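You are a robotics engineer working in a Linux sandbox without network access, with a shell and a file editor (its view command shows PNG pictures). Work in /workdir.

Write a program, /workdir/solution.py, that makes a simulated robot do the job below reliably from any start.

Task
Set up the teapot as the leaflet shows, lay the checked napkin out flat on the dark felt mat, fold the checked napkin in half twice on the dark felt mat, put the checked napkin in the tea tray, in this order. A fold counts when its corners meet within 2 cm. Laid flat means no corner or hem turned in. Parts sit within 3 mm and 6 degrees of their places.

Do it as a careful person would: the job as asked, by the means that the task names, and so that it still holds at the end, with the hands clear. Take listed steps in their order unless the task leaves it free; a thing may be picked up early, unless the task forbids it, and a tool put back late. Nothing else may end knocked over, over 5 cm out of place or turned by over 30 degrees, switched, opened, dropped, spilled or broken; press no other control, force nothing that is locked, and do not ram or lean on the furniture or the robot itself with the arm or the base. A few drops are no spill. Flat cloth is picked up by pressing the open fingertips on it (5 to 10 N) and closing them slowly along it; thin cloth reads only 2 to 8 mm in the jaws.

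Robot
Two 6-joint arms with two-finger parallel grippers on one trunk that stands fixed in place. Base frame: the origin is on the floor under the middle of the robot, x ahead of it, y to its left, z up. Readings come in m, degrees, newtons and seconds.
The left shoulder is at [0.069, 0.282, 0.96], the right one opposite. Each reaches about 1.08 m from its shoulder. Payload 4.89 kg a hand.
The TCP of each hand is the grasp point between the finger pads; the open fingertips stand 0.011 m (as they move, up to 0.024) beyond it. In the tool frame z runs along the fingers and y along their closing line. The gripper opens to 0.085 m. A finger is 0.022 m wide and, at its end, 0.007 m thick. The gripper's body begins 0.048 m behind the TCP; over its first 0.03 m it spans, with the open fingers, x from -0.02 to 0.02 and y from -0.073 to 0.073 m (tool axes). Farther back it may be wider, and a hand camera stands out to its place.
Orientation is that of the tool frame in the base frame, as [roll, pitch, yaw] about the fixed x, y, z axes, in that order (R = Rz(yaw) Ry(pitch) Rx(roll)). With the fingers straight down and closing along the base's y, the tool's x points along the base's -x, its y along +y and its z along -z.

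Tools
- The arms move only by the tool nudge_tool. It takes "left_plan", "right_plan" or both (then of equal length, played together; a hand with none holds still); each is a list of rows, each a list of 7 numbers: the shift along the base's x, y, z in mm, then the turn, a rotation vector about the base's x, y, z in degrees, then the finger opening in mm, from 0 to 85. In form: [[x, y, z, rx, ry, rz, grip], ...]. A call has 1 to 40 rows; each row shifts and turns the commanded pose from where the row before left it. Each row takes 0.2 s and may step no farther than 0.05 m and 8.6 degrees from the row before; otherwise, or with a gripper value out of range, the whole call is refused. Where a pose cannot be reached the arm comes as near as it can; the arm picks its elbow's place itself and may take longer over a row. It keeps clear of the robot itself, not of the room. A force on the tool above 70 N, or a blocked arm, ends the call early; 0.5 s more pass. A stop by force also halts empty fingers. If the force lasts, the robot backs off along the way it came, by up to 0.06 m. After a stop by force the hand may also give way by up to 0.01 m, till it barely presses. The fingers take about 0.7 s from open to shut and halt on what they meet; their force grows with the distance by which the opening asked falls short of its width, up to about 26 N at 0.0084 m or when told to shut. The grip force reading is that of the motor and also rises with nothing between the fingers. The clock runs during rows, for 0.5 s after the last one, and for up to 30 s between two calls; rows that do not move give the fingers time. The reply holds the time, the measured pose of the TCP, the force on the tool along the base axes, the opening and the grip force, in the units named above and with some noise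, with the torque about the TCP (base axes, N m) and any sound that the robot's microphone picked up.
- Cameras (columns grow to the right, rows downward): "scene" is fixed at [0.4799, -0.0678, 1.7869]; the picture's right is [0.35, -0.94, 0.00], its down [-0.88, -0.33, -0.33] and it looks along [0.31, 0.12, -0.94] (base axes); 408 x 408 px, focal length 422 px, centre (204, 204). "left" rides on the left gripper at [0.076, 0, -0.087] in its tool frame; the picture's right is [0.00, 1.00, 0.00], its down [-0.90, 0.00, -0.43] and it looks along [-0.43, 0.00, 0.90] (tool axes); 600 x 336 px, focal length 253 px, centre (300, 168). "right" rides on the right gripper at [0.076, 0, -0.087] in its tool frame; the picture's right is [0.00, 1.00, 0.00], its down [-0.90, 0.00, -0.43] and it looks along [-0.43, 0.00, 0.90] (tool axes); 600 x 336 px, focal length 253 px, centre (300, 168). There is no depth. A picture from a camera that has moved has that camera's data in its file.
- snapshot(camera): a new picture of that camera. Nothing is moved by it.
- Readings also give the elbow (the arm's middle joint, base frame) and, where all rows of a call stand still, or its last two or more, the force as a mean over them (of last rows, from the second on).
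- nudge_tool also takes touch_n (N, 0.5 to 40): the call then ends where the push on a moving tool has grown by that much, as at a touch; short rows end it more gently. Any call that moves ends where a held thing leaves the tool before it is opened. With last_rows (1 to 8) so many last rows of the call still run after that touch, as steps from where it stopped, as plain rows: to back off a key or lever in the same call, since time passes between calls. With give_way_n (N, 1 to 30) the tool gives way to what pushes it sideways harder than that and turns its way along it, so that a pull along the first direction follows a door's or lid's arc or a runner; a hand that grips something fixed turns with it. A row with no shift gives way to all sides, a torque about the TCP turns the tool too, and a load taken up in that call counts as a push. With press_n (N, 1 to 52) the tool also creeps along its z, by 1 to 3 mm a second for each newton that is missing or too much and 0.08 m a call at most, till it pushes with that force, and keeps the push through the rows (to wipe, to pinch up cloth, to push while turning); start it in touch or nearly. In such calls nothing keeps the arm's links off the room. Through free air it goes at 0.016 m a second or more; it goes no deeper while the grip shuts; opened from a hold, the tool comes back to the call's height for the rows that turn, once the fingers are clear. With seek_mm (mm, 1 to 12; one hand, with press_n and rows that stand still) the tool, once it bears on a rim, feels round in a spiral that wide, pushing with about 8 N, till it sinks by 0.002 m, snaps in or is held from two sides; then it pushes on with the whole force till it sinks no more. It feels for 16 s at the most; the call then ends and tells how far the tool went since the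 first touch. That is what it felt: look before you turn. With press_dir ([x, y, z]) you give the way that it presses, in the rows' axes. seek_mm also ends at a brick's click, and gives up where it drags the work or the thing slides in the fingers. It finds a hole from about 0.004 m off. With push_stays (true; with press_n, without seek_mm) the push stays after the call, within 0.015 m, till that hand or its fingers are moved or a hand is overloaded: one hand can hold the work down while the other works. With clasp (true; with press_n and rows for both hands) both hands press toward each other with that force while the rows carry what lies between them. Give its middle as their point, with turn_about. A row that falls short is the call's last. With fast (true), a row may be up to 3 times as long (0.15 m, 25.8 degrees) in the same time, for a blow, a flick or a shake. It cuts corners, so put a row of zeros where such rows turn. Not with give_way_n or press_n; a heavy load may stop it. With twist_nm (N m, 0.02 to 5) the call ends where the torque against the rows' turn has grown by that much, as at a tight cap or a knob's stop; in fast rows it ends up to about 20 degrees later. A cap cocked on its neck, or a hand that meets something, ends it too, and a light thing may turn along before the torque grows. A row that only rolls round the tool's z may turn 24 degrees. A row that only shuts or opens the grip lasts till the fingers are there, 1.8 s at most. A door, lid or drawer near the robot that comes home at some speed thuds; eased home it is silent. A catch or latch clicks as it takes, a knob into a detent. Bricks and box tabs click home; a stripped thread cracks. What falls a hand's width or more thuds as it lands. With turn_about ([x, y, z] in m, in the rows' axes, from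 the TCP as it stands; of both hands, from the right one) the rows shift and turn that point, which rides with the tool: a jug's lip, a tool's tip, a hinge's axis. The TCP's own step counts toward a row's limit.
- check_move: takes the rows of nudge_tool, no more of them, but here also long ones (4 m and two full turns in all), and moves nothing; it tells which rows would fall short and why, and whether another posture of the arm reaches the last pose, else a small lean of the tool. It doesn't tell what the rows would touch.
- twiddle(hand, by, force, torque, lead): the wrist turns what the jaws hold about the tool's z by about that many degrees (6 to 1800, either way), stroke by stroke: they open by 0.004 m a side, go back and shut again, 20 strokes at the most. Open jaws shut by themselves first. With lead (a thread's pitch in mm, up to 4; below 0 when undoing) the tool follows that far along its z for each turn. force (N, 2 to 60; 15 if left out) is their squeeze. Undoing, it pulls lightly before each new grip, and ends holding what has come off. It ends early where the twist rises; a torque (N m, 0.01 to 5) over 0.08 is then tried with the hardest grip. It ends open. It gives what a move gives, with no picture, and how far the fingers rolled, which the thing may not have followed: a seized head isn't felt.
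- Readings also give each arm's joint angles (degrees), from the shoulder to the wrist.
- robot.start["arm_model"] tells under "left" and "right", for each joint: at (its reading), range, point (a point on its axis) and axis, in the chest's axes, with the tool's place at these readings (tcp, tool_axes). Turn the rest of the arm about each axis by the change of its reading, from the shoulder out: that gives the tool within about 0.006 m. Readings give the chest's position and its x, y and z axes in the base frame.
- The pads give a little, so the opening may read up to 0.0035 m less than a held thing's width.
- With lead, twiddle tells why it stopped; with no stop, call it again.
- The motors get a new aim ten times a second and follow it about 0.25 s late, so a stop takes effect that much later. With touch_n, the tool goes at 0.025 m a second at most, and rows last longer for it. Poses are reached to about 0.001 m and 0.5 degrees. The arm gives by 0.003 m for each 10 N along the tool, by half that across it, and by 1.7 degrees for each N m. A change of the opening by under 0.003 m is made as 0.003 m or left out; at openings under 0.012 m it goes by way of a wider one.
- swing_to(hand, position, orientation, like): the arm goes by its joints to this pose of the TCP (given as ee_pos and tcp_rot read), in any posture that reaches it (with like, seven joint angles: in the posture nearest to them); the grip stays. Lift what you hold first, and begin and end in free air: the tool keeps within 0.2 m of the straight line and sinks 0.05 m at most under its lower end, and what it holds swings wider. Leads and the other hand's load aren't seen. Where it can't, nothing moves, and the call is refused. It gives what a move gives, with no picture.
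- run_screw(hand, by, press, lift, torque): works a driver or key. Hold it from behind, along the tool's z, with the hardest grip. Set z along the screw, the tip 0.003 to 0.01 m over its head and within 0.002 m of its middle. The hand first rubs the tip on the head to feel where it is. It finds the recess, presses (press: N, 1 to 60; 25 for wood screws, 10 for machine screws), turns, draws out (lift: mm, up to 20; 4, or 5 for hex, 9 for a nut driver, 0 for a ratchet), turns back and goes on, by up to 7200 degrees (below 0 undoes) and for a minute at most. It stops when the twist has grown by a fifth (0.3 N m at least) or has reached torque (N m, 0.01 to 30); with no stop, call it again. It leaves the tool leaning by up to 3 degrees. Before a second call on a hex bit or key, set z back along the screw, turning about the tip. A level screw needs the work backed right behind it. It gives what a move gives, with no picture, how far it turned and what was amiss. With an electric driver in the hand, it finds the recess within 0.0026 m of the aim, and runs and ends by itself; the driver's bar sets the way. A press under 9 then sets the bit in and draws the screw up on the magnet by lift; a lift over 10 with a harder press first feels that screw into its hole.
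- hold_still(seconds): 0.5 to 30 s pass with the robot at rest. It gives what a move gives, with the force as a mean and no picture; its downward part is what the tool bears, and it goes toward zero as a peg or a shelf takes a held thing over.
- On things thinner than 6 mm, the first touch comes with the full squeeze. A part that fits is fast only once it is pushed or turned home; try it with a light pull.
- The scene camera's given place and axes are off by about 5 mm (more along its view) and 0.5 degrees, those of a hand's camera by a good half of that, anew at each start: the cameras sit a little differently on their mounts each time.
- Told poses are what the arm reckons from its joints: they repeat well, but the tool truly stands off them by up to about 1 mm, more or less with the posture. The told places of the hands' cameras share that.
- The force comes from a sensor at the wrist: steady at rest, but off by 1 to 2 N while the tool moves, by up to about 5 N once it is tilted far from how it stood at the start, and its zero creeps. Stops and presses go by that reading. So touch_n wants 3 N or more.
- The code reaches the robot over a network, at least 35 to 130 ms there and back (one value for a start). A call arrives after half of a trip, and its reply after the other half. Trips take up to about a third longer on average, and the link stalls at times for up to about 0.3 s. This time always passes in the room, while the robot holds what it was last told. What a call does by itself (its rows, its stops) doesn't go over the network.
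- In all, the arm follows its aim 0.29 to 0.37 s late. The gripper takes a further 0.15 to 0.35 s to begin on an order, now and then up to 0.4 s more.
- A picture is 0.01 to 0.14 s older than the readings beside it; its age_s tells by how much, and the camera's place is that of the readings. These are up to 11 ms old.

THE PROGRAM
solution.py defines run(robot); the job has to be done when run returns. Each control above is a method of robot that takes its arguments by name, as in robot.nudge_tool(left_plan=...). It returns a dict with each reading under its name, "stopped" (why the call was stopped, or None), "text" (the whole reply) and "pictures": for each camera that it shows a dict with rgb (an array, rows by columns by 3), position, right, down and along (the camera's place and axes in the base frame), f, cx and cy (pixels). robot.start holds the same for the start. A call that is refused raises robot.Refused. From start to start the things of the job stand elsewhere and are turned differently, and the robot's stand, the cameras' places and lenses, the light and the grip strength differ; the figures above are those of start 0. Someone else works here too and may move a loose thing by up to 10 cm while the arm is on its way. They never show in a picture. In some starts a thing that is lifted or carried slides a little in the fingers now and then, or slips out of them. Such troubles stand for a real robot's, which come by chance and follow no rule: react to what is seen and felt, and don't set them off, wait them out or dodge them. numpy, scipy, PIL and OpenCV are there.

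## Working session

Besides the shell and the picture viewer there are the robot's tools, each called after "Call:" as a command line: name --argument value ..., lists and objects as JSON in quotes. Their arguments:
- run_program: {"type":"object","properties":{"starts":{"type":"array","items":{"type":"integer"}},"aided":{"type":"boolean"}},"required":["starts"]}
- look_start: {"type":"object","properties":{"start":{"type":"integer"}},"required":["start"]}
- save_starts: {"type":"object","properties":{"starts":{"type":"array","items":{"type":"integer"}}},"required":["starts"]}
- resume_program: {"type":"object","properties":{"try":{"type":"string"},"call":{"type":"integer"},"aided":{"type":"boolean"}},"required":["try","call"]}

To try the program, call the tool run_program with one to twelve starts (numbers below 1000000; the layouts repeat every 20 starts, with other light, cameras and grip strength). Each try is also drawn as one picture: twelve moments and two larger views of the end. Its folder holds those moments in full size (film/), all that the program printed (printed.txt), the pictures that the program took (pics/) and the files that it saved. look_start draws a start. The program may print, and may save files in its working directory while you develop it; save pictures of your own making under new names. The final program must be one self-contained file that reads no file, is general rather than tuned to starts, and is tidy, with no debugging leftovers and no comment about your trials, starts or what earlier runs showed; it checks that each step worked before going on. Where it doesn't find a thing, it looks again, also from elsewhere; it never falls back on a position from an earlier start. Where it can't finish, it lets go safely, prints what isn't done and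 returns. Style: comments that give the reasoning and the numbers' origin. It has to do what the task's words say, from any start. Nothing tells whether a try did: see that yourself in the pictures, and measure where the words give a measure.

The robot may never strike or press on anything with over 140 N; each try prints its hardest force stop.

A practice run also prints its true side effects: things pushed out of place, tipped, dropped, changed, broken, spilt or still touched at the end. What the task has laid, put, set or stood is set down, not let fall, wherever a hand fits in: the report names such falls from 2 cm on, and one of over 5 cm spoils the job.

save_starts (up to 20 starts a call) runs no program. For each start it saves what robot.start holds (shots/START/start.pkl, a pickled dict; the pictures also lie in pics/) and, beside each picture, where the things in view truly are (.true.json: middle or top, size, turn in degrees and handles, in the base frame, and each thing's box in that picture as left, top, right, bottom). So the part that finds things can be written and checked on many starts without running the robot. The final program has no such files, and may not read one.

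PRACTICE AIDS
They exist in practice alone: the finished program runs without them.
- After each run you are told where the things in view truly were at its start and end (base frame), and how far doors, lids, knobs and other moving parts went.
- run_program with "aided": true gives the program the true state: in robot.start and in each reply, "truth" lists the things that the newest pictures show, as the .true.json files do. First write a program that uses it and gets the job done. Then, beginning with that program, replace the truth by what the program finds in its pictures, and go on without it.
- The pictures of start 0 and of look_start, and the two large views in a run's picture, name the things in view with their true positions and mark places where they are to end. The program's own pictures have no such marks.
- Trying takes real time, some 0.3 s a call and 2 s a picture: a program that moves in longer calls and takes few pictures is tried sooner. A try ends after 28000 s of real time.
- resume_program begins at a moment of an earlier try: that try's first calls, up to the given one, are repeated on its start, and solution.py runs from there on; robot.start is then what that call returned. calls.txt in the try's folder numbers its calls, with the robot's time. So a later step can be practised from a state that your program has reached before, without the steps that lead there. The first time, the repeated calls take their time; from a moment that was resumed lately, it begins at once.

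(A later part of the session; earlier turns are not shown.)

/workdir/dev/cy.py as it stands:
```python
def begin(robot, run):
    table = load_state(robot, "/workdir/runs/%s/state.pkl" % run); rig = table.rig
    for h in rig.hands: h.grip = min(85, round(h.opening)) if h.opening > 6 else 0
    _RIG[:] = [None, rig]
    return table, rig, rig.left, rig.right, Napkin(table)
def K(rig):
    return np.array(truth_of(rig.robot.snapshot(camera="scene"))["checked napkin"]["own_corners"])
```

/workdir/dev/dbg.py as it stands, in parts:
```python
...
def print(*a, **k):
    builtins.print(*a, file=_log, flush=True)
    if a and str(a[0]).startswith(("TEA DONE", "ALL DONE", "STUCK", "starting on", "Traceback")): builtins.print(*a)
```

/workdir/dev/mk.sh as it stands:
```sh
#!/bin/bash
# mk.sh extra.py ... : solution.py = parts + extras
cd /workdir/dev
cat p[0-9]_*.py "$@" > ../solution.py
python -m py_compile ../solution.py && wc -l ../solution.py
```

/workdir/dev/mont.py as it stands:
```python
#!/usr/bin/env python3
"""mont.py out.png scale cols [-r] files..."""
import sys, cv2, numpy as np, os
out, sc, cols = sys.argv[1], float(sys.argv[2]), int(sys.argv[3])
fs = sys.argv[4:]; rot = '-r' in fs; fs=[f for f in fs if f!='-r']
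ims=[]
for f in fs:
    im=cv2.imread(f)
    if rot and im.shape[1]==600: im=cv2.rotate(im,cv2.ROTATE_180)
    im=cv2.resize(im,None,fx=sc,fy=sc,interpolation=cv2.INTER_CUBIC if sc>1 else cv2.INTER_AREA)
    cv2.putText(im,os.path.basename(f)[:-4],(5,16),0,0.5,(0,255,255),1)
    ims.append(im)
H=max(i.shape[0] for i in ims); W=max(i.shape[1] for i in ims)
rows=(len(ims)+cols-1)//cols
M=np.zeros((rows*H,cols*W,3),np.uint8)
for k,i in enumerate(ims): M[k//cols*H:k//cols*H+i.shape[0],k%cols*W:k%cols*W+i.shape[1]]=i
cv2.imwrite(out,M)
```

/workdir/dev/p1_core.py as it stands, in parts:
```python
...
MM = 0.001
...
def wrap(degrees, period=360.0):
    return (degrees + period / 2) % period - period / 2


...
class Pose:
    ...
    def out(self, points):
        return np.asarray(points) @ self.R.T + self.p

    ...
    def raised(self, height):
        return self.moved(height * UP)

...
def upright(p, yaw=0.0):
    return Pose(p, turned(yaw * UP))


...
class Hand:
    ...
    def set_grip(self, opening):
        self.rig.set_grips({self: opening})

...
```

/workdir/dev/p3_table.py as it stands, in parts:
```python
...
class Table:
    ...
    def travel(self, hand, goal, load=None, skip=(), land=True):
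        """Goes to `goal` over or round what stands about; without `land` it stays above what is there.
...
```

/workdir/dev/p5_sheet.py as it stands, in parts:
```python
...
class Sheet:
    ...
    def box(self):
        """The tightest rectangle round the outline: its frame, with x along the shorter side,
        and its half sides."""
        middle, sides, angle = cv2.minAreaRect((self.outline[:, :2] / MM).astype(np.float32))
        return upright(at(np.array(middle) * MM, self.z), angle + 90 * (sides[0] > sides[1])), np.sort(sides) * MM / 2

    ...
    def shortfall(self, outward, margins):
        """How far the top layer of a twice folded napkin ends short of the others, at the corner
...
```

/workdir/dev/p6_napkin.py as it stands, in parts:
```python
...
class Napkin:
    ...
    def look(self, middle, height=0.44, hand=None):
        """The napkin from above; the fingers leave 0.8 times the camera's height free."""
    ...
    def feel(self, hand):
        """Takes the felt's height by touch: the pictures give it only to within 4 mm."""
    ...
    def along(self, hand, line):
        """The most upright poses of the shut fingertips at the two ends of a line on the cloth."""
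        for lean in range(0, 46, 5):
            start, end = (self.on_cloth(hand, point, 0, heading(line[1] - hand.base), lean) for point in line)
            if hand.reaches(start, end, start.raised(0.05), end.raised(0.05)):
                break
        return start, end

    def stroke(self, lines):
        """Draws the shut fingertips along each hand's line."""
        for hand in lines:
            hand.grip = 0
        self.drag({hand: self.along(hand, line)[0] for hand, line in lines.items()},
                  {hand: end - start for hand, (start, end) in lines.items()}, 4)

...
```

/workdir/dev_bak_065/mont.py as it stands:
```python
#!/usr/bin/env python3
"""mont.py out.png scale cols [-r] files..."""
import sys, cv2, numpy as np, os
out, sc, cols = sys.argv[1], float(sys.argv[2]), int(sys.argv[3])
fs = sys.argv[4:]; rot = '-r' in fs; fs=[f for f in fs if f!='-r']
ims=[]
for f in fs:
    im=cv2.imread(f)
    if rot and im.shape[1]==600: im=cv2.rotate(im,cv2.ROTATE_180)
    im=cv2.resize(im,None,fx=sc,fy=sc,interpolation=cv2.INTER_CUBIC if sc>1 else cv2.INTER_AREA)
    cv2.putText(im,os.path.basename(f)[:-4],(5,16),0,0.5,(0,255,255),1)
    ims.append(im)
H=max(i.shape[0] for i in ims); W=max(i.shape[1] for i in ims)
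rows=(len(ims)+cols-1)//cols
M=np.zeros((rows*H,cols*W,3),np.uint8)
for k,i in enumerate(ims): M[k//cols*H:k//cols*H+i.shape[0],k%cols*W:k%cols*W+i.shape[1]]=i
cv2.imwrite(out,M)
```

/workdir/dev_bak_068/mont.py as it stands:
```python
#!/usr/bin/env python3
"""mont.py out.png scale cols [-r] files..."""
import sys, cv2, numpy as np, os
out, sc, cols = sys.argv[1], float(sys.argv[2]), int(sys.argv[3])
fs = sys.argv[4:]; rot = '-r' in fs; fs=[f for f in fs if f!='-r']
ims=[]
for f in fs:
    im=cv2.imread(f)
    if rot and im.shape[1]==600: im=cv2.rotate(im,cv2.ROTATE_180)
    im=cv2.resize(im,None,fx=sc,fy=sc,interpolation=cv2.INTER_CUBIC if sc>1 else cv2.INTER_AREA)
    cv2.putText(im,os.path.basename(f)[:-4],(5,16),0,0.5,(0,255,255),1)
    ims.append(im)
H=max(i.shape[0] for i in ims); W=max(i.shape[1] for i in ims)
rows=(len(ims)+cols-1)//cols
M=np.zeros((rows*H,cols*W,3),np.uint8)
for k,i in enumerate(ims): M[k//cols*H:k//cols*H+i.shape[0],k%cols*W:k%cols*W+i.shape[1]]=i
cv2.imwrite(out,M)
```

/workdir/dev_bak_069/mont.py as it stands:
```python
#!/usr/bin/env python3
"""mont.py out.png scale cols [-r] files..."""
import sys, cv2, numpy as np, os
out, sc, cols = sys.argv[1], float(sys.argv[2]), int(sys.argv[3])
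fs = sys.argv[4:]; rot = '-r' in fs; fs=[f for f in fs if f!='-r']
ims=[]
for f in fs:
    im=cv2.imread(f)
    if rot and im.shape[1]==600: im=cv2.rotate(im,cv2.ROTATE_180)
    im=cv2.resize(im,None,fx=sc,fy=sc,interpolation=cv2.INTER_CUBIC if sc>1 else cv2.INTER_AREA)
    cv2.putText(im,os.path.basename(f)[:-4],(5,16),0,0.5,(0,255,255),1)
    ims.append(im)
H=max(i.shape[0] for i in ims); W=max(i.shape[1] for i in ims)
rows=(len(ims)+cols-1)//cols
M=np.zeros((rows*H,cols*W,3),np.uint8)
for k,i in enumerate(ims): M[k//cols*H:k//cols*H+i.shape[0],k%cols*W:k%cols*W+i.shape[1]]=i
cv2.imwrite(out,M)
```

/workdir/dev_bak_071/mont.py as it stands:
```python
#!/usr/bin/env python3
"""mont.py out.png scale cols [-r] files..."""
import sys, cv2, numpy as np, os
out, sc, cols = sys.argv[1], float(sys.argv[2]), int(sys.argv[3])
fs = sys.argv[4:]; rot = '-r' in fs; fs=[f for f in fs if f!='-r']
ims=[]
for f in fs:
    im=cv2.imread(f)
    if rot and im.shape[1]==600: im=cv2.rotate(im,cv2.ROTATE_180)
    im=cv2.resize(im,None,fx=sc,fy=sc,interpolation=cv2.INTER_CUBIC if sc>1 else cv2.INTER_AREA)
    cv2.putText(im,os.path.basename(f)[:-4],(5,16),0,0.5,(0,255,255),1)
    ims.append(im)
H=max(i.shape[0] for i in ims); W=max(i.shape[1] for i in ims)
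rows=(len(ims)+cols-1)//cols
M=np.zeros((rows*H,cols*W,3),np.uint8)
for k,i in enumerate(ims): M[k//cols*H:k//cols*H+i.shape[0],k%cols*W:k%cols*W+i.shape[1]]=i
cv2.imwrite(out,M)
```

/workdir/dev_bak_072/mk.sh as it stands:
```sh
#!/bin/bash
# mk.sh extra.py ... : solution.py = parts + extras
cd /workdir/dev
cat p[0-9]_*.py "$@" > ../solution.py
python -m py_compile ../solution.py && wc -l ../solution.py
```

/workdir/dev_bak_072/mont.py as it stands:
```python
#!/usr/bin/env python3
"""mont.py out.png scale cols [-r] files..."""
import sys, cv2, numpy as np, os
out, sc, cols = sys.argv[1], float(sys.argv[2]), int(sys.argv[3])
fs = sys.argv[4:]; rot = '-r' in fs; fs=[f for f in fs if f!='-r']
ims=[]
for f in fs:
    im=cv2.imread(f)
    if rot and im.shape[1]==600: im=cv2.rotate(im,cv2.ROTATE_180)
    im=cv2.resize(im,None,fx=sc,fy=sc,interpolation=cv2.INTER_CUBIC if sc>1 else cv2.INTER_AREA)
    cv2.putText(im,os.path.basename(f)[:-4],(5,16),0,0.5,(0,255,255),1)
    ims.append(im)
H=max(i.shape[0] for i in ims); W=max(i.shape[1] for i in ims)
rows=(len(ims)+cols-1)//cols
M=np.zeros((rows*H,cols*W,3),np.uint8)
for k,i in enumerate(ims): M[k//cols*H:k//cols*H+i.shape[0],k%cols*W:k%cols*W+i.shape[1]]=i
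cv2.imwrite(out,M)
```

View /workdir/v/a.png

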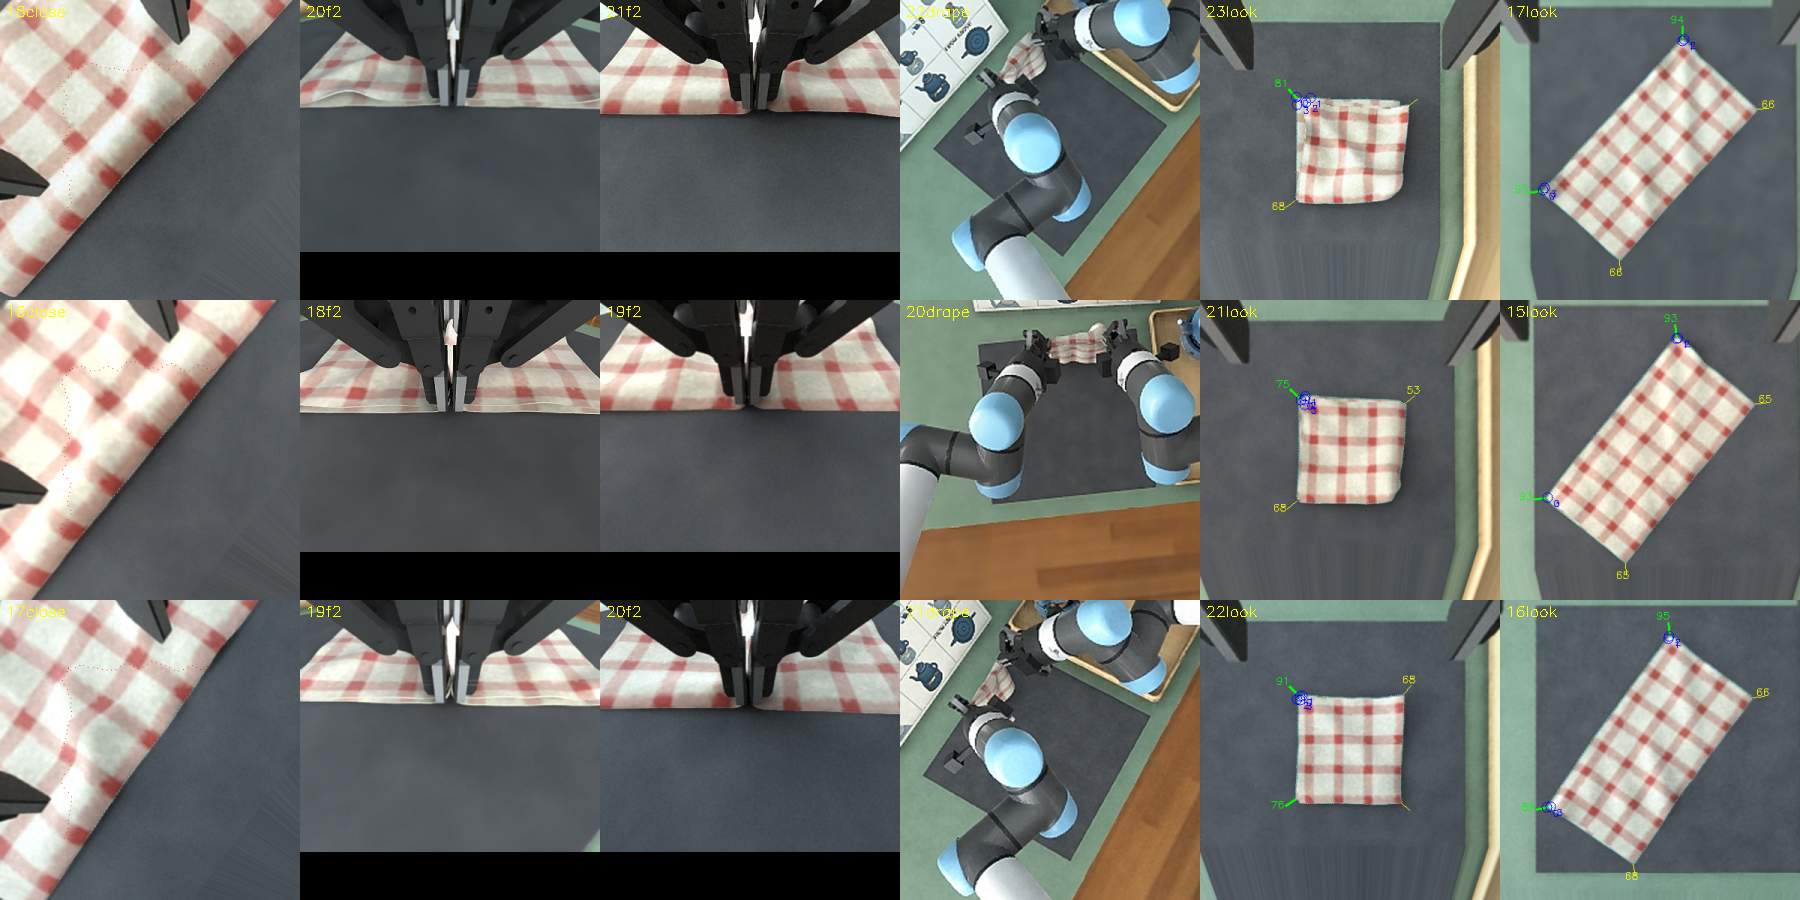

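```bash
cd /workdir/dev; cat > e11.py <<'EOF'
RUN = "075_start55"
def run(robot):
    import traceback
    try:
        table, rig, L, R, n = begin(robot, RUN)
        n.feel(R); n.margins = np.array([14.3, 14.3]) * MM
        sheet = n.look(n.mat.p - (0, 0.04, 0), 0.29, R)
        for (x, y, dx, dy) in (0.025, -0.062, 0.012, 0), (0.025, -0.062, 0.012, 0.003), (0.03, 0.0, 0.01, 0):
            print("box", sheet.box()[1] * 2); sheet.shortfall(45, n.margins)
            frame = upright(sheet.box()[0].p, wrap(sheet.box()[0].yaw, 90))
            a, b = frame.out((x, y, 0)), frame.out((x + dx, y + dy, 0))
            R.set_grip(0); table.travel(R, n.along(R, (a, b))[0].raised(0.05))
            n.stroke({R: (a, b)})
            sheet = n.look(sheet.middle, 0.29, R)
        print("box", sheet.box()[1] * 2); sheet.shortfall(45, n.margins)
    except Exception:
        print(traceback.format_exc())
EOF
./mk.sh dbg.py cy.py nipx.py e11.py
```

```text
2255 ../solution.py
```

Call:
resume_program --try "075_start55" --call 389 --aided true

```text
start 55: the program ran to its end; ended at 841 s after 39 calls; force stops 0; side effects: none; picture: runs/080_start55/film.png
truly, at the start (base frame, m): tealight glass middle [0.823, 0.168, 0.749], turned 99.0 degrees; tealight middle [0.924, -0.092, 0.751], turned -139.0 degrees; warmer cross middle [0.67, 0.049, 0.75], turned -171.0 degrees; teapot middle [0.916, 0.046, 0.781], turned 89.0 degrees; tea infuser middle [0.794, 0.083, 0.773], turned 12.0 degrees; teapot lid middle [0.716, -0.102, 0.759], turned -150.0 degrees; checked napkin middle [0.833, 0.335, 0.758], its own corners [[0.843, 0.445, 0.741], [0.804, 0.326, 0.743], [0.809, 0.24, 0.741], [0.897, 0.381, 0.741]], 30% lying open; dark felt mat top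 [0.828, 0.02, 0.743], turned 180.0 degrees; tea tray top [0.843, -0.31, 0.746], turned 180.0 degrees; tea tray middle [0.843, -0.31, 0.752], turned -90.0 degrees; tea warmer middle [0.971, -0.31, 0.768], turned -90.0 degrees
truly, at the end (base frame, m): tealight glass middle [0.97, -0.31, 0.758], turned 53.0 degrees; tealight middle [0.97, -0.311, 0.764], turned 161.0 degrees; warmer cross middle [0.97, -0.311, 0.789], turned 180.0 degrees; teapot middle [0.97, -0.31, 0.834], turned -89.0 degrees; tea infuser middle [0.97, -0.311, 0.852], turned -10.0 degrees; teapot lid middle [0.97, -0.311, 0.891], turned -166.0 degrees; checked napkin middle [0.843, -0.036, 0.747], its own corners [[0.903, 0.032, 0.746], [0.912, 0.019, 0.744], [0.916, 0.022, 0.745], [0.894, 0.031, 0.744]], 27% lying open; dark felt mat top [0.828, 0.02, 0.743], turned 180.0 degrees; tea tray top [0.843, -0.31, 0.746], turned 180.0 degrees; tea tray middle [0.843, -0.31, 0.752], turned -90.0 degrees; tea warmer middle [0.971, -0.31, 0.768], turned -90.0 degrees; tea set leaflet middle [1.155, 0.098, 0.873], turned -89.0 degrees
```

```bash
cd /workdir/dev; d=$(ls -d /workdir/runs/* | tail -1); cut -c1-200 $d/log.txt; python mont.py /workdir/v/a.png 1 4 $d/0*look.png; grep -E "cal |edge" ../runs/075_start47/log.txt | cut -c1-220
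```

```text
feel right 742.318 743.546 [-0.8  0.2  0.8] 0.0
01look t 796.9 open 0.27 top 0.775 K [[903, 32, 746], [903, 13, 744], [896, 19, 747], [894, 31, 744]] near 10.0 all 20.0
box [0.1414 0.1502]
short [ 4.3676 10.2781] 0.333
02look t 811.5 open 0.26 top 0.771 K [[903, 32, 746], [904, 16, 745], [901, 21, 747], [894, 31, 744]] near 9.0 all 18.0
box [0.1369 0.1496]
short [2.433  7.6073] 0.345
03look t 825.8 open 0.27 top 0.77 K [[903, 32, 745], [908, 20, 744], [908, 24, 747], [894, 31, 744]] near 9.0 all 18.0
box [0.1381 0.1461]
short [1.2758 5.3849] 0.347
04look t 840.5 open 0.27 top 0.769 K [[903, 32, 746], [912, 19, 744], [916, 22, 745], [894, 31, 744]] near 9.0 all 24.0
box [0.1433 0.1459]
short [1.3375 4.6872] 0.348
cal left 0.994 [-0.001   0.003  -0.0058] [array([ 0.8279, -0.032 ,  0.741 ]), array([ 0.8275, -0.0315,  0.7406])] -0.033 0.038
cal right 0.928 [-0.0021 -0.0036  0.0024] [array([ 0.828 , -0.0316,  0.7428]), array([ 0.8286, -0.0319,  0.7422])] -0.046 0.068
edge right [3.1634 3.5626 3.7845]
edge left [-4.3927 -4.2554 -3.9279]
edge right [0.1272 1.2456 2.1946]
edge left [-4.3231 -3.9709 -3.5587]
edge right [1.4326 1.9871 2.9907]
edge left [-4.7974 -4.5225 -4.3122]
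edge right [1.0772 1.9713 3.1218]
edge left [-4.0655 -3.3216 -2.7531]
edge right [4.9042 5.747  7.5422]
edge left [-4.1968 -3.4085 -2.8007]
```

View /workdir/v/a.png

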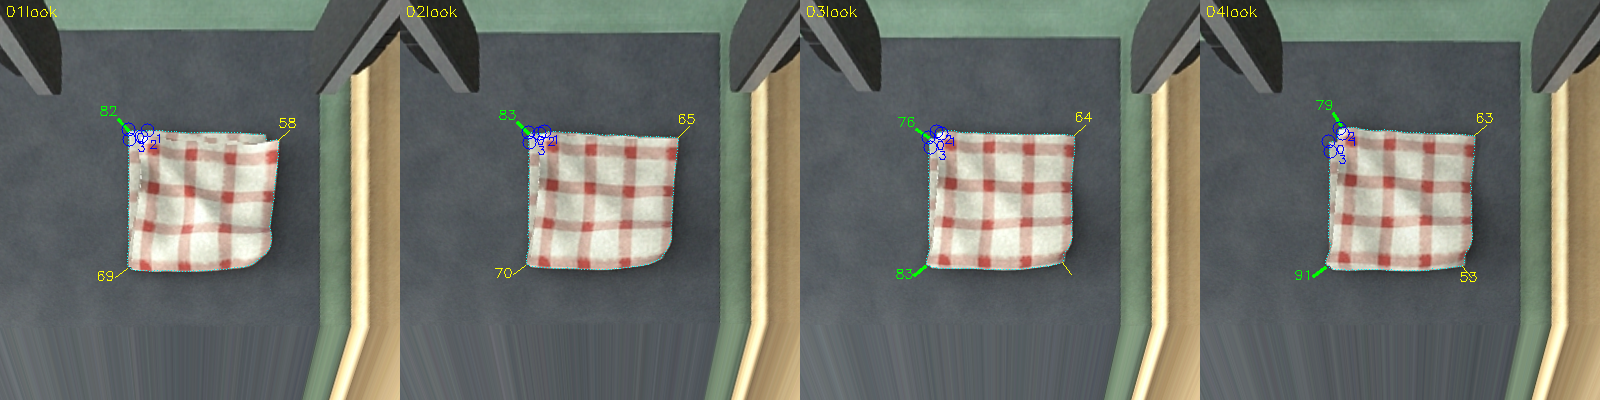

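```bash
cd /workdir/runs; grep -nE "feel|close t|look t|f2" 075_start47/log.txt | sed -n '1,22p' | cut -c1-230; python ../dev/mont.py /workdir/v/a.png 1 4 075_start47/15look.png 075_start47/16close.png 075_start47/17close.png 075_start47/18f2no.png 075_start53/15look.png 075_start53/16close.png 075_start53/17close.png 075_start53/18f2.png; grep -h "^cal left\|^feel left" 075_start*/log.txt | cut -c1-150; cat ../dev/lib.py | head -40
```

```text
57:feel left 740.816 741.502 [ 0.2 -0.6  2.5] 0.0
58:feel right 742.521 745.003 [0.1 0.2 1.2] 0.0
59:01look t 369.6 open 0.32 top 0.794 K [[718, 397, 741], [789, 305, 743], [846, 247, 741], [857, 427, 741]] near 140.0 all 197.0
60:02close t 374.2 open 0.32 top 0.794 K [[718, 397, 741], [789, 305, 743], [846, 247, 741], [857, 427, 741]] near 140.0 all 197.0
62:03look t 411.9 open 0.37 top 0.793 K [[732, 443, 753], [734, 228, 741], [788, 95, 744], [754, 207, 754]] near 215.0 all 353.0
64:04close t 418.2 open 0.36 top 0.79 K [[732, 424, 753], [734, 228, 741], [788, 95, 744], [755, 206, 753]] near 196.0 all 334.0
68:07look t 454.7 open 0.46 top 0.771 K [[658, 172, 765], [809, -4, 744], [653, -197, 769], [837, -7, 750]] near 249.0 all 369.0
70:08close t 463.2 open 0.45 top 0.771 K [[658, 171, 766], [809, -4, 744], [666, -187, 769], [837, -7, 750]] near 234.0 all 358.0
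74:11look t 504.3 open 0.87 top 0.768 K [[738, 139, 744], [711, -126, 758], [972, -156, 756], [976, 72, 768]] near 263.0 all 377.0
78:12look t 524.6 open 0.99 top 0.756 K [[683, 134, 744], [679, -135, 756], [949, -155, 750], [955, 117, 744]] near 272.0 all 393.0
80:13look t 558.1 open 0.99 top 0.754 K [[683, 134, 744], [674, -140, 754], [948, -156, 748], [955, 117, 744]] near 274.0 all 393.0
85:15look t 607.6 open 0.52 top 0.754 K [[749, 132, 745], [959, -40, 744], [962, -45, 754], [749, 128, 746]] near 12.0 all 277.0
87:16close t 622.5 open 0.52 top 0.755 K [[749, 132, 746], [959, -40, 744], [962, -44, 753], [749, 125, 747]] near 10.0 all 276.0
89:17close t 629.2 open 0.52 top 0.755 K [[749, 132, 746], [959, -40, 744], [962, -44, 753], [749, 125, 747]] near 10.0 all 276.0
92:18f2no t 644.6 open 0.48 K [[741, 120, 745], [948, -52, 744], [948, -58, 755], [741, 114, 746]] tips [[855, 39, 746], [778, -50, 749]] w [0.0, 2.4]
93:20look t 660.5 open 0.49 top 0.758 K [[741, 121, 744], [952, -50, 744], [954, -54, 752], [741, 116, 745]] near 9.0 all 276.0
94:21look t 669.4 open 0.49 top 0.758 K [[741, 121, 744], [952, -50, 744], [954, -54, 752], [741, 116, 745]] near 9.0 all 276.0
97:22look t 684.7 open 0.49 top 0.758 K [[741, 121, 744], [952, -50, 744], [954, -54, 752], [741, 116, 745]] near 9.0 all 276.0
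98:23close t 696.3 open 0.49 top 0.758 K [[741, 121, 744], [952, -50, 744], [954, -54, 752], [741, 116, 745]] near 9.0 all 276.0
100:24look t 727.7 open 0.42 top 0.781 K [[740, 70, 745], [782, 245, 741], [745, 434, 744], [757, 233, 741]] near 193.0 all 364.0
102:25close t 733.6 open 0.42 top 0.781 K [[740, 70, 745], [782, 245, 741], [745, 414, 745], [757, 232, 741]] near 173.0 all 344.0
106:28look t 769.5 open 0.5 top 0.775 K [[670, -198, 767], [813, -32, 754], [642, 176, 747], [830, -21, 745]] near 269.0 all 376.0
cal left 0.9 [-0.0014 -0.0033  0.0015] [array([0.8294, 0.0709, 0.7412]), array([0.8296, 0.0706, 0.7408])] -0.075 0.055
feel left 741.014 742.551 [-1.   1.7  4.4] 0.0
cal left 0.972 [ 0.0036 -0.0017 -0.0054] [array([ 0.8263, -0.0285,  0.7402]), array([ 0.8269, -0.0294,  0.7404])] -0.01 0.02
feel left 740.269 741.798 [-0.7  0.3  4.1] 0.0
cal left 0.978 [ 0.0013  0.0018 -0.0041] [array([ 0.8295, -0.0305,  0.7421]), array([ 0.83  , -0.0307,  0.7421])] -0.039 0.025
cal left 0.983 [ 0.0019 -0.0003 -0.0038] [array([ 0.8266, -0.0301,  0.7408]), array([ 0.8268, -0.03  ,  0.7406])] -0.031 0.034
feel left 740.688 742.288 [-0.6  0.9  4.1] 0.0
cal left 0.994 [-0.001   0.003  -0.0058] [array([ 0.8279, -0.032 ,  0.741 ]), array([ 0.8275, -0.0315,  0.7406])] -0.033 0.038
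feel left 740.816 741.502 [ 0.2 -0.6  2.5] 0.0
cal left 0.933 [-0.0019  0.0034 -0.0012] [array([ 0.8269, -0.0305,  0.7417]), array([ 0.8269, -0.0304,  0.742 ])] -0.045 0.034
feel left 741.84 742.41 [-0.7  1.3  4.3] 0.0
cal left 0.944 [-0.0002  0.0014  0.0008] [array([ 0.8295, -0.0311,  0.7416]), array([ 0.8294, -0.0314,  0.7422])] -0.034 0.036
feel left 741.916 742.215 [-0.1  0.1  2.9] 0.0
cal left 0.994 [ 0.0021 -0.0034 -0.0052] [array([ 0.826 , -0.0303,  0.7415]), array([ 0.8261, -0.0306,  0.7411])] 0.007 0.022
feel left 741.294 742.508 [-0.7  0.6  3.4] 0.0
cal left 0.956 [-0.0034  0.0001  0.    ] [array([ 0.8302, -0.0301,  0.7426]), array([ 0.8297, -0.0307,  0.7427])] -0.029 0.037
feel left 742.648 742.058 [ 0.2 -0.6  3. ] 0.0
cal left 0.967 [ 0.0035  0.0014 -0.0029] [array([ 0.8267, -0.0803,  0.7414]), array([ 0.8271, -0.0807,  0.7412])] 0.014 0.021
feel left 741.311 742.839 [-0.6  0.8  3.1] 0.0
cal left 0.956 [ 0.0009  0.0017 -0.0001] [array([0.827 , 0.0217, 0.7407]), array([0.8273, 0.0204, 0.7412])] -0.089 0.056
feel left 740.959 742.546 [-1.   0.6  0.7] 0.0
cal left 0.956 [ 0.0009 -0.0012 -0.0003] [array([ 0.8284, -0.1305,  0.7417]), array([ 0.8288, -0.1313,  0.7428])] -0.024 0.034
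feel left 742.254 744.008 [0.3 0.5 0.9] 0.0
import os
_d=os.path.dirname(os.path.abspath(__file__))
import glob
for _f in sorted(glob.glob(_d+'/p[0-9]_*.py')): exec(compile(open(_f).read(),_f,'exec'))
from tl import *
def mount_of(run,cam):
    fs=sorted(glob.glob(f'/workdir/runs/{run}/pics/*_{cam}.png'))[:3]
    return camera_on_tool([ld(f) for f in fs])[0]
def hview(p,mount,opening=85,cast=(0,0)):
    g=told_pose(p)@CAMERA.inverse()
    return View(p,g@mount,g,opening,cast)
def draw(view,items,sc=3,crop=None,rot=True):
    im=cv2.resize(view.rgb[:,:,::-1],None,fx=sc,fy=sc,interpolation=cv2.INTER_CUBIC)
    allp=[]
    for th,pose in items:
        pts,t=th.edges(pose.into(view.camera.p)); pts=pose.out(pts); pts=pts[view.shows(pts)]
        px=(view.pixel(pts)+.5)*sc-.5; allp.append(px)
        for x,y in px: cv2.circle(im,(int(round(x)),int(round(y))),1,(0,0,255),-1)
    if crop:
        a=np.concatenate(allp); c=(a.min(0)+a.max(0))/2
        im=cv2.getRectSubPix(im,(crop,crop),tuple(map(float,c)))
    return cv2.rotate(im,cv2.ROTATE_180) if rot else im
def save(ims,name='a',cols=3):
    H=max(i.shape[0] for i in ims); W=max(i.shape[1] for i in ims); rows=(len(ims)+cols-1)//cols
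    M=np.zeros((rows*H,min(cols,len(ims))*W,3),np.uint8)
    for k,i in enumerate(ims): M[k//cols*H:k//cols*H+i.shape[0],k%cols*W:k%cols*W+i.shape[1]]=i
    cv2.imwrite(f'/workdir/v/{name}.png',M)
```

View /workdir/v/a.png

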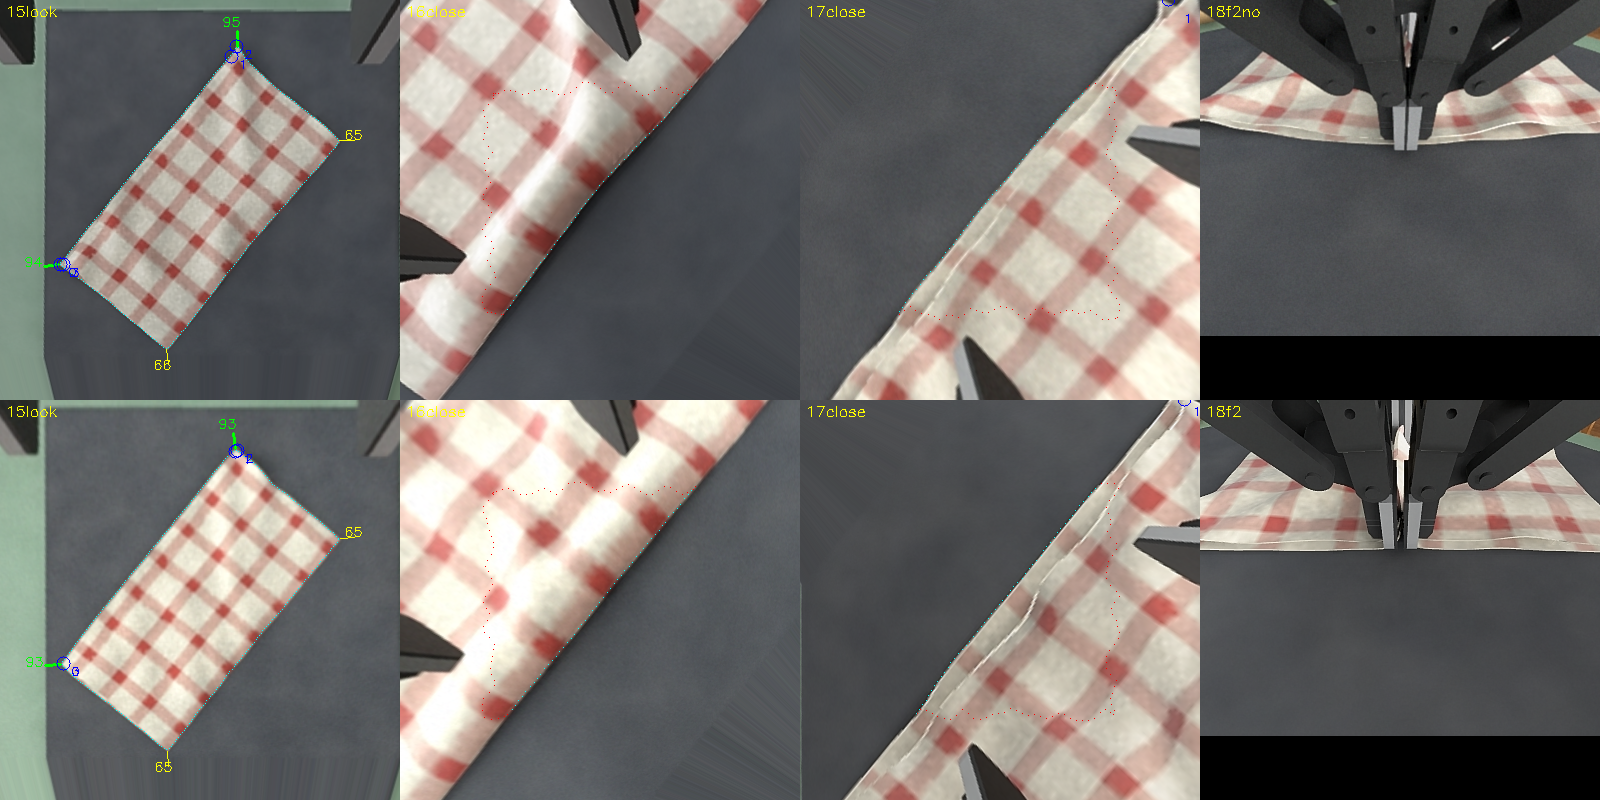

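```bash
cd /workdir/dev; cat > f9.py <<'EOF'
import re,ast,glob,sys,numpy as np
np.set_printoptions(suppress=True,precision=1,linewidth=200)
rows=[]
for f in sorted(sum([glob.glob(f'/workdir/runs/{r}_*/log.txt') for r in sys.argv[1:]],[])):
    L=open(f).read().split('\n'); e={}
    for i,l in enumerate(L):
        if l.startswith('edge '): e[l.split()[1]]=float(re.findall(r'-?[\d.]+',l)[1])
        if l.startswith('cal left'): mz=re.findall(r'-?[\d.]+',l)[1:4]
        m=re.match(r'(\d+)(\w+) t ([\d.]+) .*?K (\[\[.*?\]\])( tips (\[\[.*?\]\]))?( w (\[.*?\]))?',l)
        if not m: continue
        K=np.array(ast.literal_eval(m[4]),float)
        if m[2]=='close': Kc=K
        if m[2]=='look': Kf=K
        if m[2] in('f2','f2no'):
            T=np.array(ast.literal_eval(m[6]),float); a=T[0]-T[1]; a[2]=0; span=np.linalg.norm(a); a/=span; b=np.array([a[1],-a[0],0])
            o=np.argsort(Kc@b); idx=[]
            for pair in (o[:2],o[2:]):
                z=Kc[pair][:,2]+(Kc-Kf)[pair]@a*-1; low,top=pair[np.argsort(z)]; idx+= [low,top]
            P=Kc[idx]; low=(P[0]+P[2])/2@a; top=(P[1]+P[3])/2@a; fe=T[0]@a+10.5
            w=ast.literal_eval(m[8])
            rows.append((low-fe,f.split('/')[-2].replace('_start','/')+'#'+m[1],'prot %.1f'%(low-top),w,'edge',e,mz,(K-Kc)[idx]@b))
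for r in sorted(rows,key=lambda r:r[0]): print('%.1f'%r[0],*r[1:])
EOF
python f9.py 071 072 075
```

```text
-12.4 075/50#67 prot -1.5 [2.3, 2.3] edge {'right': 2.7638, 'left': -1.9076} ['-0.0002', '0.0014', '0.0008'] [ 14.1  13.7 -18.8 -20.2]
-9.9 075/47#80 prot 0.8 [0.0, 2.4] edge {'right': 5.747, 'left': -3.4085} ['-0.001', '0.003', '-0.0058'] [ 3.   3.  -2.3 -1.9]
-8.1 075/47#74 prot 0.3 [0.0, 0.0] edge {'right': 5.747, 'left': -3.4085} ['-0.001', '0.003', '-0.0058'] [ 1.6  1.7 -0.9 -2.3]
-7.6 075/64#82 prot 3.5 [2.8, 2.5] edge {'right': 2.9251, 'left': -0.2044} ['0.0009', '-0.0012', '-0.0003'] [  7.8  13.5 -17.6 -15.1]
-7.2 075/64#76 prot 1.5 [0.0, 2.8] edge {'right': 2.9251, 'left': -0.2044} ['0.0009', '-0.0012', '-0.0003'] [14.2  9.4  0.1  1.2]
-6.9 075/47#43 prot 1.8 [0.0, 0.0] edge {'right': 5.747, 'left': -3.4085} ['-0.001', '0.003', '-0.0058'] [-0.1 -0.2 -0.8 -0.8]
-6.5 075/47#49 prot 2.2 [0.0, 2.4] edge {'right': 5.747, 'left': -3.4085} ['-0.001', '0.003', '-0.0058'] [ 2.9  2.3 -2.4 -3.8]
-6.4 072/36#19 prot 1.2 [2.8, 1.6] edge {'right': -0.3553, 'left': -1.1642} ['-0.0009', '0.0002', '0.0036'] [ 17.7  16.7 -14.5 -13.1]
-6.3 075/43#82 prot 2.0 [3.3, 2.0] edge {'right': 3.1279, 'left': -2.8395} ['0.0036', '-0.0017', '-0.0054'] [ 19.7  16.8 -14.1 -15. ]
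-6.2 075/40#86 prot 3.2 [2.0, 2.0] edge {'right': 1.1424, 'left': 0.0064} ['-0.0014', '-0.0033', '0.0015'] [ 17.6  15.5 -17.6 -18.3]
-6.1 075/43#41 prot 4.2 [3.3, 0.0] edge {'right': 3.1279, 'left': -2.8395} ['0.0036', '-0.0017', '-0.0054'] [ 20.6  16.2 -14.  -13.1]
-6.0 075/48#93 prot 1.8 [3.6, 1.6] edge {'right': 3.1332, 'left': 0.0717} ['-0.0019', '0.0034', '-0.0012'] [ 19.   18.3 -14.6 -12.9]
-5.9 075/47#18 prot 3.2 [0.0, 2.4] edge {'right': 5.747, 'left': -3.4085} ['-0.001', '0.003', '-0.0058'] [ 1.8  1.1 -0.5 -1.4]
-5.5 072/49#20 prot 1.3 [3.6, 2.0] edge {'right': 2.9018, 'left': 0.46} ['-0.0019', '0.003', '0.0014'] [ 18.9  17.2 -13.9 -15.3]
-5.5 075/53#54 prot 3.7 [0.0, 1.7] edge {'right': 0.8584, 'left': 0.9933} ['-0.0034', '0.0001', '0.'] [13.4 12.  -5.5 -5.8]
-5.4 075/48#63 prot 1.2 [2.0, 1.6] edge {'right': 3.1332, 'left': 0.0717} ['-0.0019', '0.0034', '-0.0012'] [ 23.2  19.5 -11.2 -14.7]
-5.3 075/46#41 prot 3.5 [4.7, 1.5] edge {'right': 0.5327, 'left': 3.4784} ['0.0019', '-0.0003', '-0.0038'] [ 15.8  12.3 -15.9 -13.1]
-5.1 075/51#78 prot 0.1 [2.7, 1.9] edge {'right': 1.8449, 'left': 2.1972} ['0.0021', '-0.0034', '-0.0052'] [ 23.5  22.4 -13.3 -16.2]
-5.0 072/31#39 prot 2.3 [2.5, 1.9] edge {'right': 3.0254, 'left': -1.0236} ['-0.001', '0.001', '0.0005'] [ 18.4  17.7 -15.8 -18.9]
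-4.9 075/46#18 prot 0.6 [3.6, 0.0] edge {'right': 0.5327, 'left': 3.4784} ['0.0019', '-0.0003', '-0.0038'] [ 19.6  17.9 -15.8 -16.2]
-4.6 072/34#19 prot 1.9 [5.5, 2.9] edge {'right': 0.6783, 'left': -0.4241} ['0.002', '0.0003', '0.0023'] [ 19.3  16.9 -12.4 -11. ]
-4.5 072/37#18 prot 2.0 [3.1, 2.0] edge {'right': 3.7734, 'left': -0.4521} ['0.0013', '-0.0003', '-0.0026'] [ 17.9  15.6 -14.1 -14.1]
-4.5 075/40#18 prot 2.4 [1.2, 1.5] edge {'right': 1.1424, 'left': 0.0064} ['-0.0014', '-0.0033', '0.0015'] [ 17.7  17.1 -16.9 -16.9]
-4.4 072/30#19 prot 2.8 [2.5, 2.0] edge {'right': 2.1919, 'left': -2.0592} ['-0.0021', '-0.0023', '0.0029'] [ 19.1  16.1 -12.6 -15.1]
-4.2 075/54#20 prot 0.4 [5.1, 1.6] edge {'right': 2.3982, 'left': 1.3993} ['0.0035', '0.0014', '-0.0029'] [ 16.2  13.2 -16.6 -16.8]
-4.1 075/55#44 prot 2.2 [2.5, 1.9] edge {'right': 0.6843, 'left': 1.2012} ['0.0009', '0.0017', '-0.0001'] [ 19.9  17.  -13.5 -15.6]
-4.0 072/32#19 prot 2.5 [2.9, 2.4] edge {'right': 2.8447, 'left': 0.5954} ['0.0039', '-0.0031', '-0.0069'] [ 20.9  18.6 -15.  -16.1]
-3.6 072/38#37 prot 4.5 [4.1, 1.7] edge {'right': 0.9769, 'left': -0.7303} ['-0.0016', '0.0019', '-0.0011'] [ 15.6  13.4 -17.2 -14.2]
-3.5 072/39#18 prot 3.2 [2.7, 1.6] edge {'right': 0.9236, 'left': -0.2479} ['-0.002', '0.0018', '-0.0021'] [ 16.9  16.1 -13.  -15. ]
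-3.4 075/64#23 prot 3.3 [3.6, 1.7] edge {'right': 2.9251, 'left': -0.2044} ['0.0009', '-0.0012', '-0.0003'] [ 15.2  11.1 -17.8 -18.6]
-3.3 075/43#20 prot 1.4 [3.3, 2.0] edge {'right': 3.1279, 'left': -2.8395} ['0.0036', '-0.0017', '-0.0054'] [ 18.1  15.9 -15.1 -15.9]
-3.3 075/51#47 prot 0.3 [2.4, 1.9] edge {'right': 1.8449, 'left': 2.1972} ['0.0021', '-0.0034', '-0.0052'] [ 18.8  17.2 -10.6 -14.9]
-3.2 071/35#32 prot 6.4 [2.3, 1.6] edge {'right': -3.9696, 'left': 3.5064} ['-0.0008', '0.0035', '0.0004'] [ 19.8  18.3 -13.  -12.2]
-2.9 075/50#20 prot 2.3 [2.3, 1.6] edge {'right': 2.7638, 'left': -1.9076} ['-0.0002', '0.0014', '0.0008'] [ 15.9  16.5 -10.9 -16.3]
-2.8 072/44#23 prot 4.0 [4.0, 1.6] edge {'right': -0.6297, 'left': 0.7453} ['-0.0037', '0.0005', '0.0061'] [ 15.8  14.1 -11.5 -13. ]
-2.7 075/53#18 prot 2.9 [2.9, 1.7] edge {'right': 0.8584, 'left': 0.9933} ['-0.0034', '0.0001', '0.'] [ 16.4  15.  -17.  -15.5]
-2.4 075/55#20 prot 3.3 [2.8, 1.5] edge {'right': 0.6843, 'left': 1.2012} ['0.0009', '0.0017', '-0.0001'] [ 15.   12.8 -17.  -18.4]
-2.4 071/21#41 prot 5.0 [2.4, 2.0] edge {'right': -1.2473, 'left': 2.6164} ['-0.0004', '0.0011', '0.0036'] [ 15.8  15.4 -14.5 -15.4]
-2.3 071/23#20 prot 3.2 [2.3, 1.6] edge {'right': 0.4889, 'left': 2.3039} ['-0.0032', '0.001', '0.0014'] [ 15.8  16.1 -15.1 -12.8]
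-2.3 072/42#24 prot 1.7 [3.5, 1.6] edge {'right': 2.2826, 'left': 0.1295} ['0.0013', '0.0009', '-0.0002'] [ 16.5  15.5 -12.9 -13.4]
-2.3 075/46#71 prot 1.4 [3.6, 1.5] edge {'right': 0.5327, 'left': 3.4784} ['0.0019', '-0.0003', '-0.0038'] [ 22.9  21.3 -14.8 -16.1]
-1.9 075/54#51 prot 0.7 [2.7, 2.3] edge {'right': 2.3982, 'left': 1.3993} ['0.0035', '0.0014', '-0.0029'] [ 16.3   9.8 -17.4 -16.6]
-1.0 075/51#18 prot 1.4 [4.1, 1.6] edge {'right': 1.8449, 'left': 2.1972} ['0.0021', '-0.0034', '-0.0052'] [ 18.   15.7 -10.2 -12.3]
-0.8 071/23#50 prot 3.3 [3.2, 1.6] edge {'right': 0.4889, 'left': 2.3039} ['-0.0032', '0.001', '0.0014'] [ 17.7  17.  -12.3 -10.1]
-0.7 071/26#35 prot 4.3 [2.4, 1.5] edge {'right': 1.2038, 'left': 2.6138} ['-0.0022', '0.0002', '0.0006'] [ 18.   16.4 -10.8 -15.4]
-0.4 071/27#20 prot 5.3 [3.2, 2.2] edge {'right': -2.9382, 'left': 3.9473} ['0.0023', '-0.0002', '0.0045'] [ 17.4  18.9 -10.1 -14. ]
0.3 071/29#19 prot 2.1 [2.0, 1.7] edge {'right': -1.8927, 'left': 7.0716} ['0.0022', '-0.0019', '0.0024'] [ 17.2  17.4 -16.6 -14.7]
0.4 071/8#31 prot 3.3 [7.5, 2.1] edge {'right': 1.823, 'left': 3.4832} ['0.0005', '-0.001', '-0.0054'] [ 14.5  13.9 -14.8 -14.8]
0.6 071/33#23 prot 3.3 [2.8, 1.6] edge {'right': -2.1872, 'left': 4.77} ['-0.0001', '0.0016', '-0.0029'] [ 18.9  18.1 -11.9 -11.7]
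0.6 075/48#18 prot 4.3 [2.4, 1.6] edge {'right': 3.1332, 'left': 0.0717} ['-0.0019', '0.0034', '-0.0012'] [ 20.1  18.6 -12.8 -14.7]
0.7 071/0#21 prot 4.2 [5.1, 2.7] edge {'right': -1.3911, 'left': 5.7854} ['-0.0027', '0.003', '0.0017'] [14.9 17.  -8.4 -7.1]
1.8 071/32#20 prot 2.9 [1.9, 1.9] edge {'right': -2.4423, 'left': 5.5632} ['0.0039', '-0.0031', '-0.0069'] [ 11.1  15.6  -4.3 -11. ]
1.8 071/32#43 prot 4.0 [1.9, 1.7] edge {'right': -2.4423, 'left': 5.5632} ['0.0039', '-0.0031', '-0.0069'] [  6.   15.   -3.1 -11.1]
1.8 071/21#18 prot 2.3 [2.0, 2.0] edge {'right': -1.2473, 'left': 2.6164} ['-0.0004', '0.0011', '0.0036'] [  4.7  12.5  -3.1 -13.1]
```

```bash
cd /workdir/dev; sed -e "s/rows.append((low-fe,/rows.append((139+(low-top)\/2-(low-(T[1]@a-10.8)),/" -e "s/,'edge',e,mz,(K-Kc)\[idx\]@b))/))/" f9.py > f10.py; python f10.py 069 071 072 075 | awk '{print $1,$2,$6}' | paste - - - -
```

```text
0.6 069/14#24 2.7]	3.3 069/17#21 1.6]	3.4 071/32#43 1.7]	3.4 071/27#20 2.2]
3.5 071/33#23 1.6]	3.6 071/32#20 1.9]	3.8 069/14#20 2.0]	4.1 075/53#18 1.7]
4.2 071/29#19 1.7]	4.2 075/47#43 0.0]	4.2 072/34#19 2.9]	4.2 075/46#18 0.0]
4.3 071/23#20 1.6]	4.3 071/23#50 1.6]	4.4 069/10#18 2.0]	4.6 069/11#19 1.5]
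4.6 071/21#18 2.0]	4.6 075/40#18 1.5]	4.9 072/44#23 1.6]	5.0 069/11#23 2.4]
5.1 072/42#24 1.6]	5.2 075/43#20 2.0]	5.2 075/50#20 1.6]	5.3 071/8#31 2.1]
5.3 072/36#19 1.6]	5.3 075/51#47 1.9]	5.4 075/54#51 2.3]	5.4 075/47#49 2.4]
5.4 072/30#19 2.0]	5.5 075/47#74 0.0]	5.5 075/54#20 1.6]	5.5 069/18#27 2.5]
5.5 072/38#37 1.7]	5.5 072/39#18 1.6]	5.7 075/48#18 1.6]	5.8 072/31#39 1.9]
5.9 071/35#32 1.6]	5.9 071/0#21 2.7]	6.0 075/43#41 0.0]	6.0 075/51#18 1.6]
6.0 075/64#23 1.7]	6.4 075/55#20 1.5]	6.5 075/43#82 2.0]	6.7 072/37#18 2.0]
6.8 075/46#41 1.5]	6.9 075/55#44 1.9]	6.9 069/5#18 1.6]	7.0 075/46#71 1.5]
7.0 071/26#35 1.5]	7.0 072/32#19 2.4]	7.2 075/64#76 2.8]	7.3 072/49#20 2.0]
7.4 075/40#86 2.0]	7.5 075/47#18 2.4]	7.5 069/0#23 2.4]	7.7 069/18#23 1.5]
7.8 069/18#19 1.5]	7.8 069/7#26 2.1]	8.0 071/21#41 2.0]	8.0 075/51#78 1.9]
8.1 069/7#22 2.1]	8.1 075/48#63 1.6]	8.3 069/16#30 4.0]	8.5 075/53#54 1.7]
8.8 075/48#93 1.6]	8.9 069/0#19 2.0]	9.4 075/47#80 2.4]	10.0 075/64#82 2.5]
11.5 075/50#67 2.3]			
```

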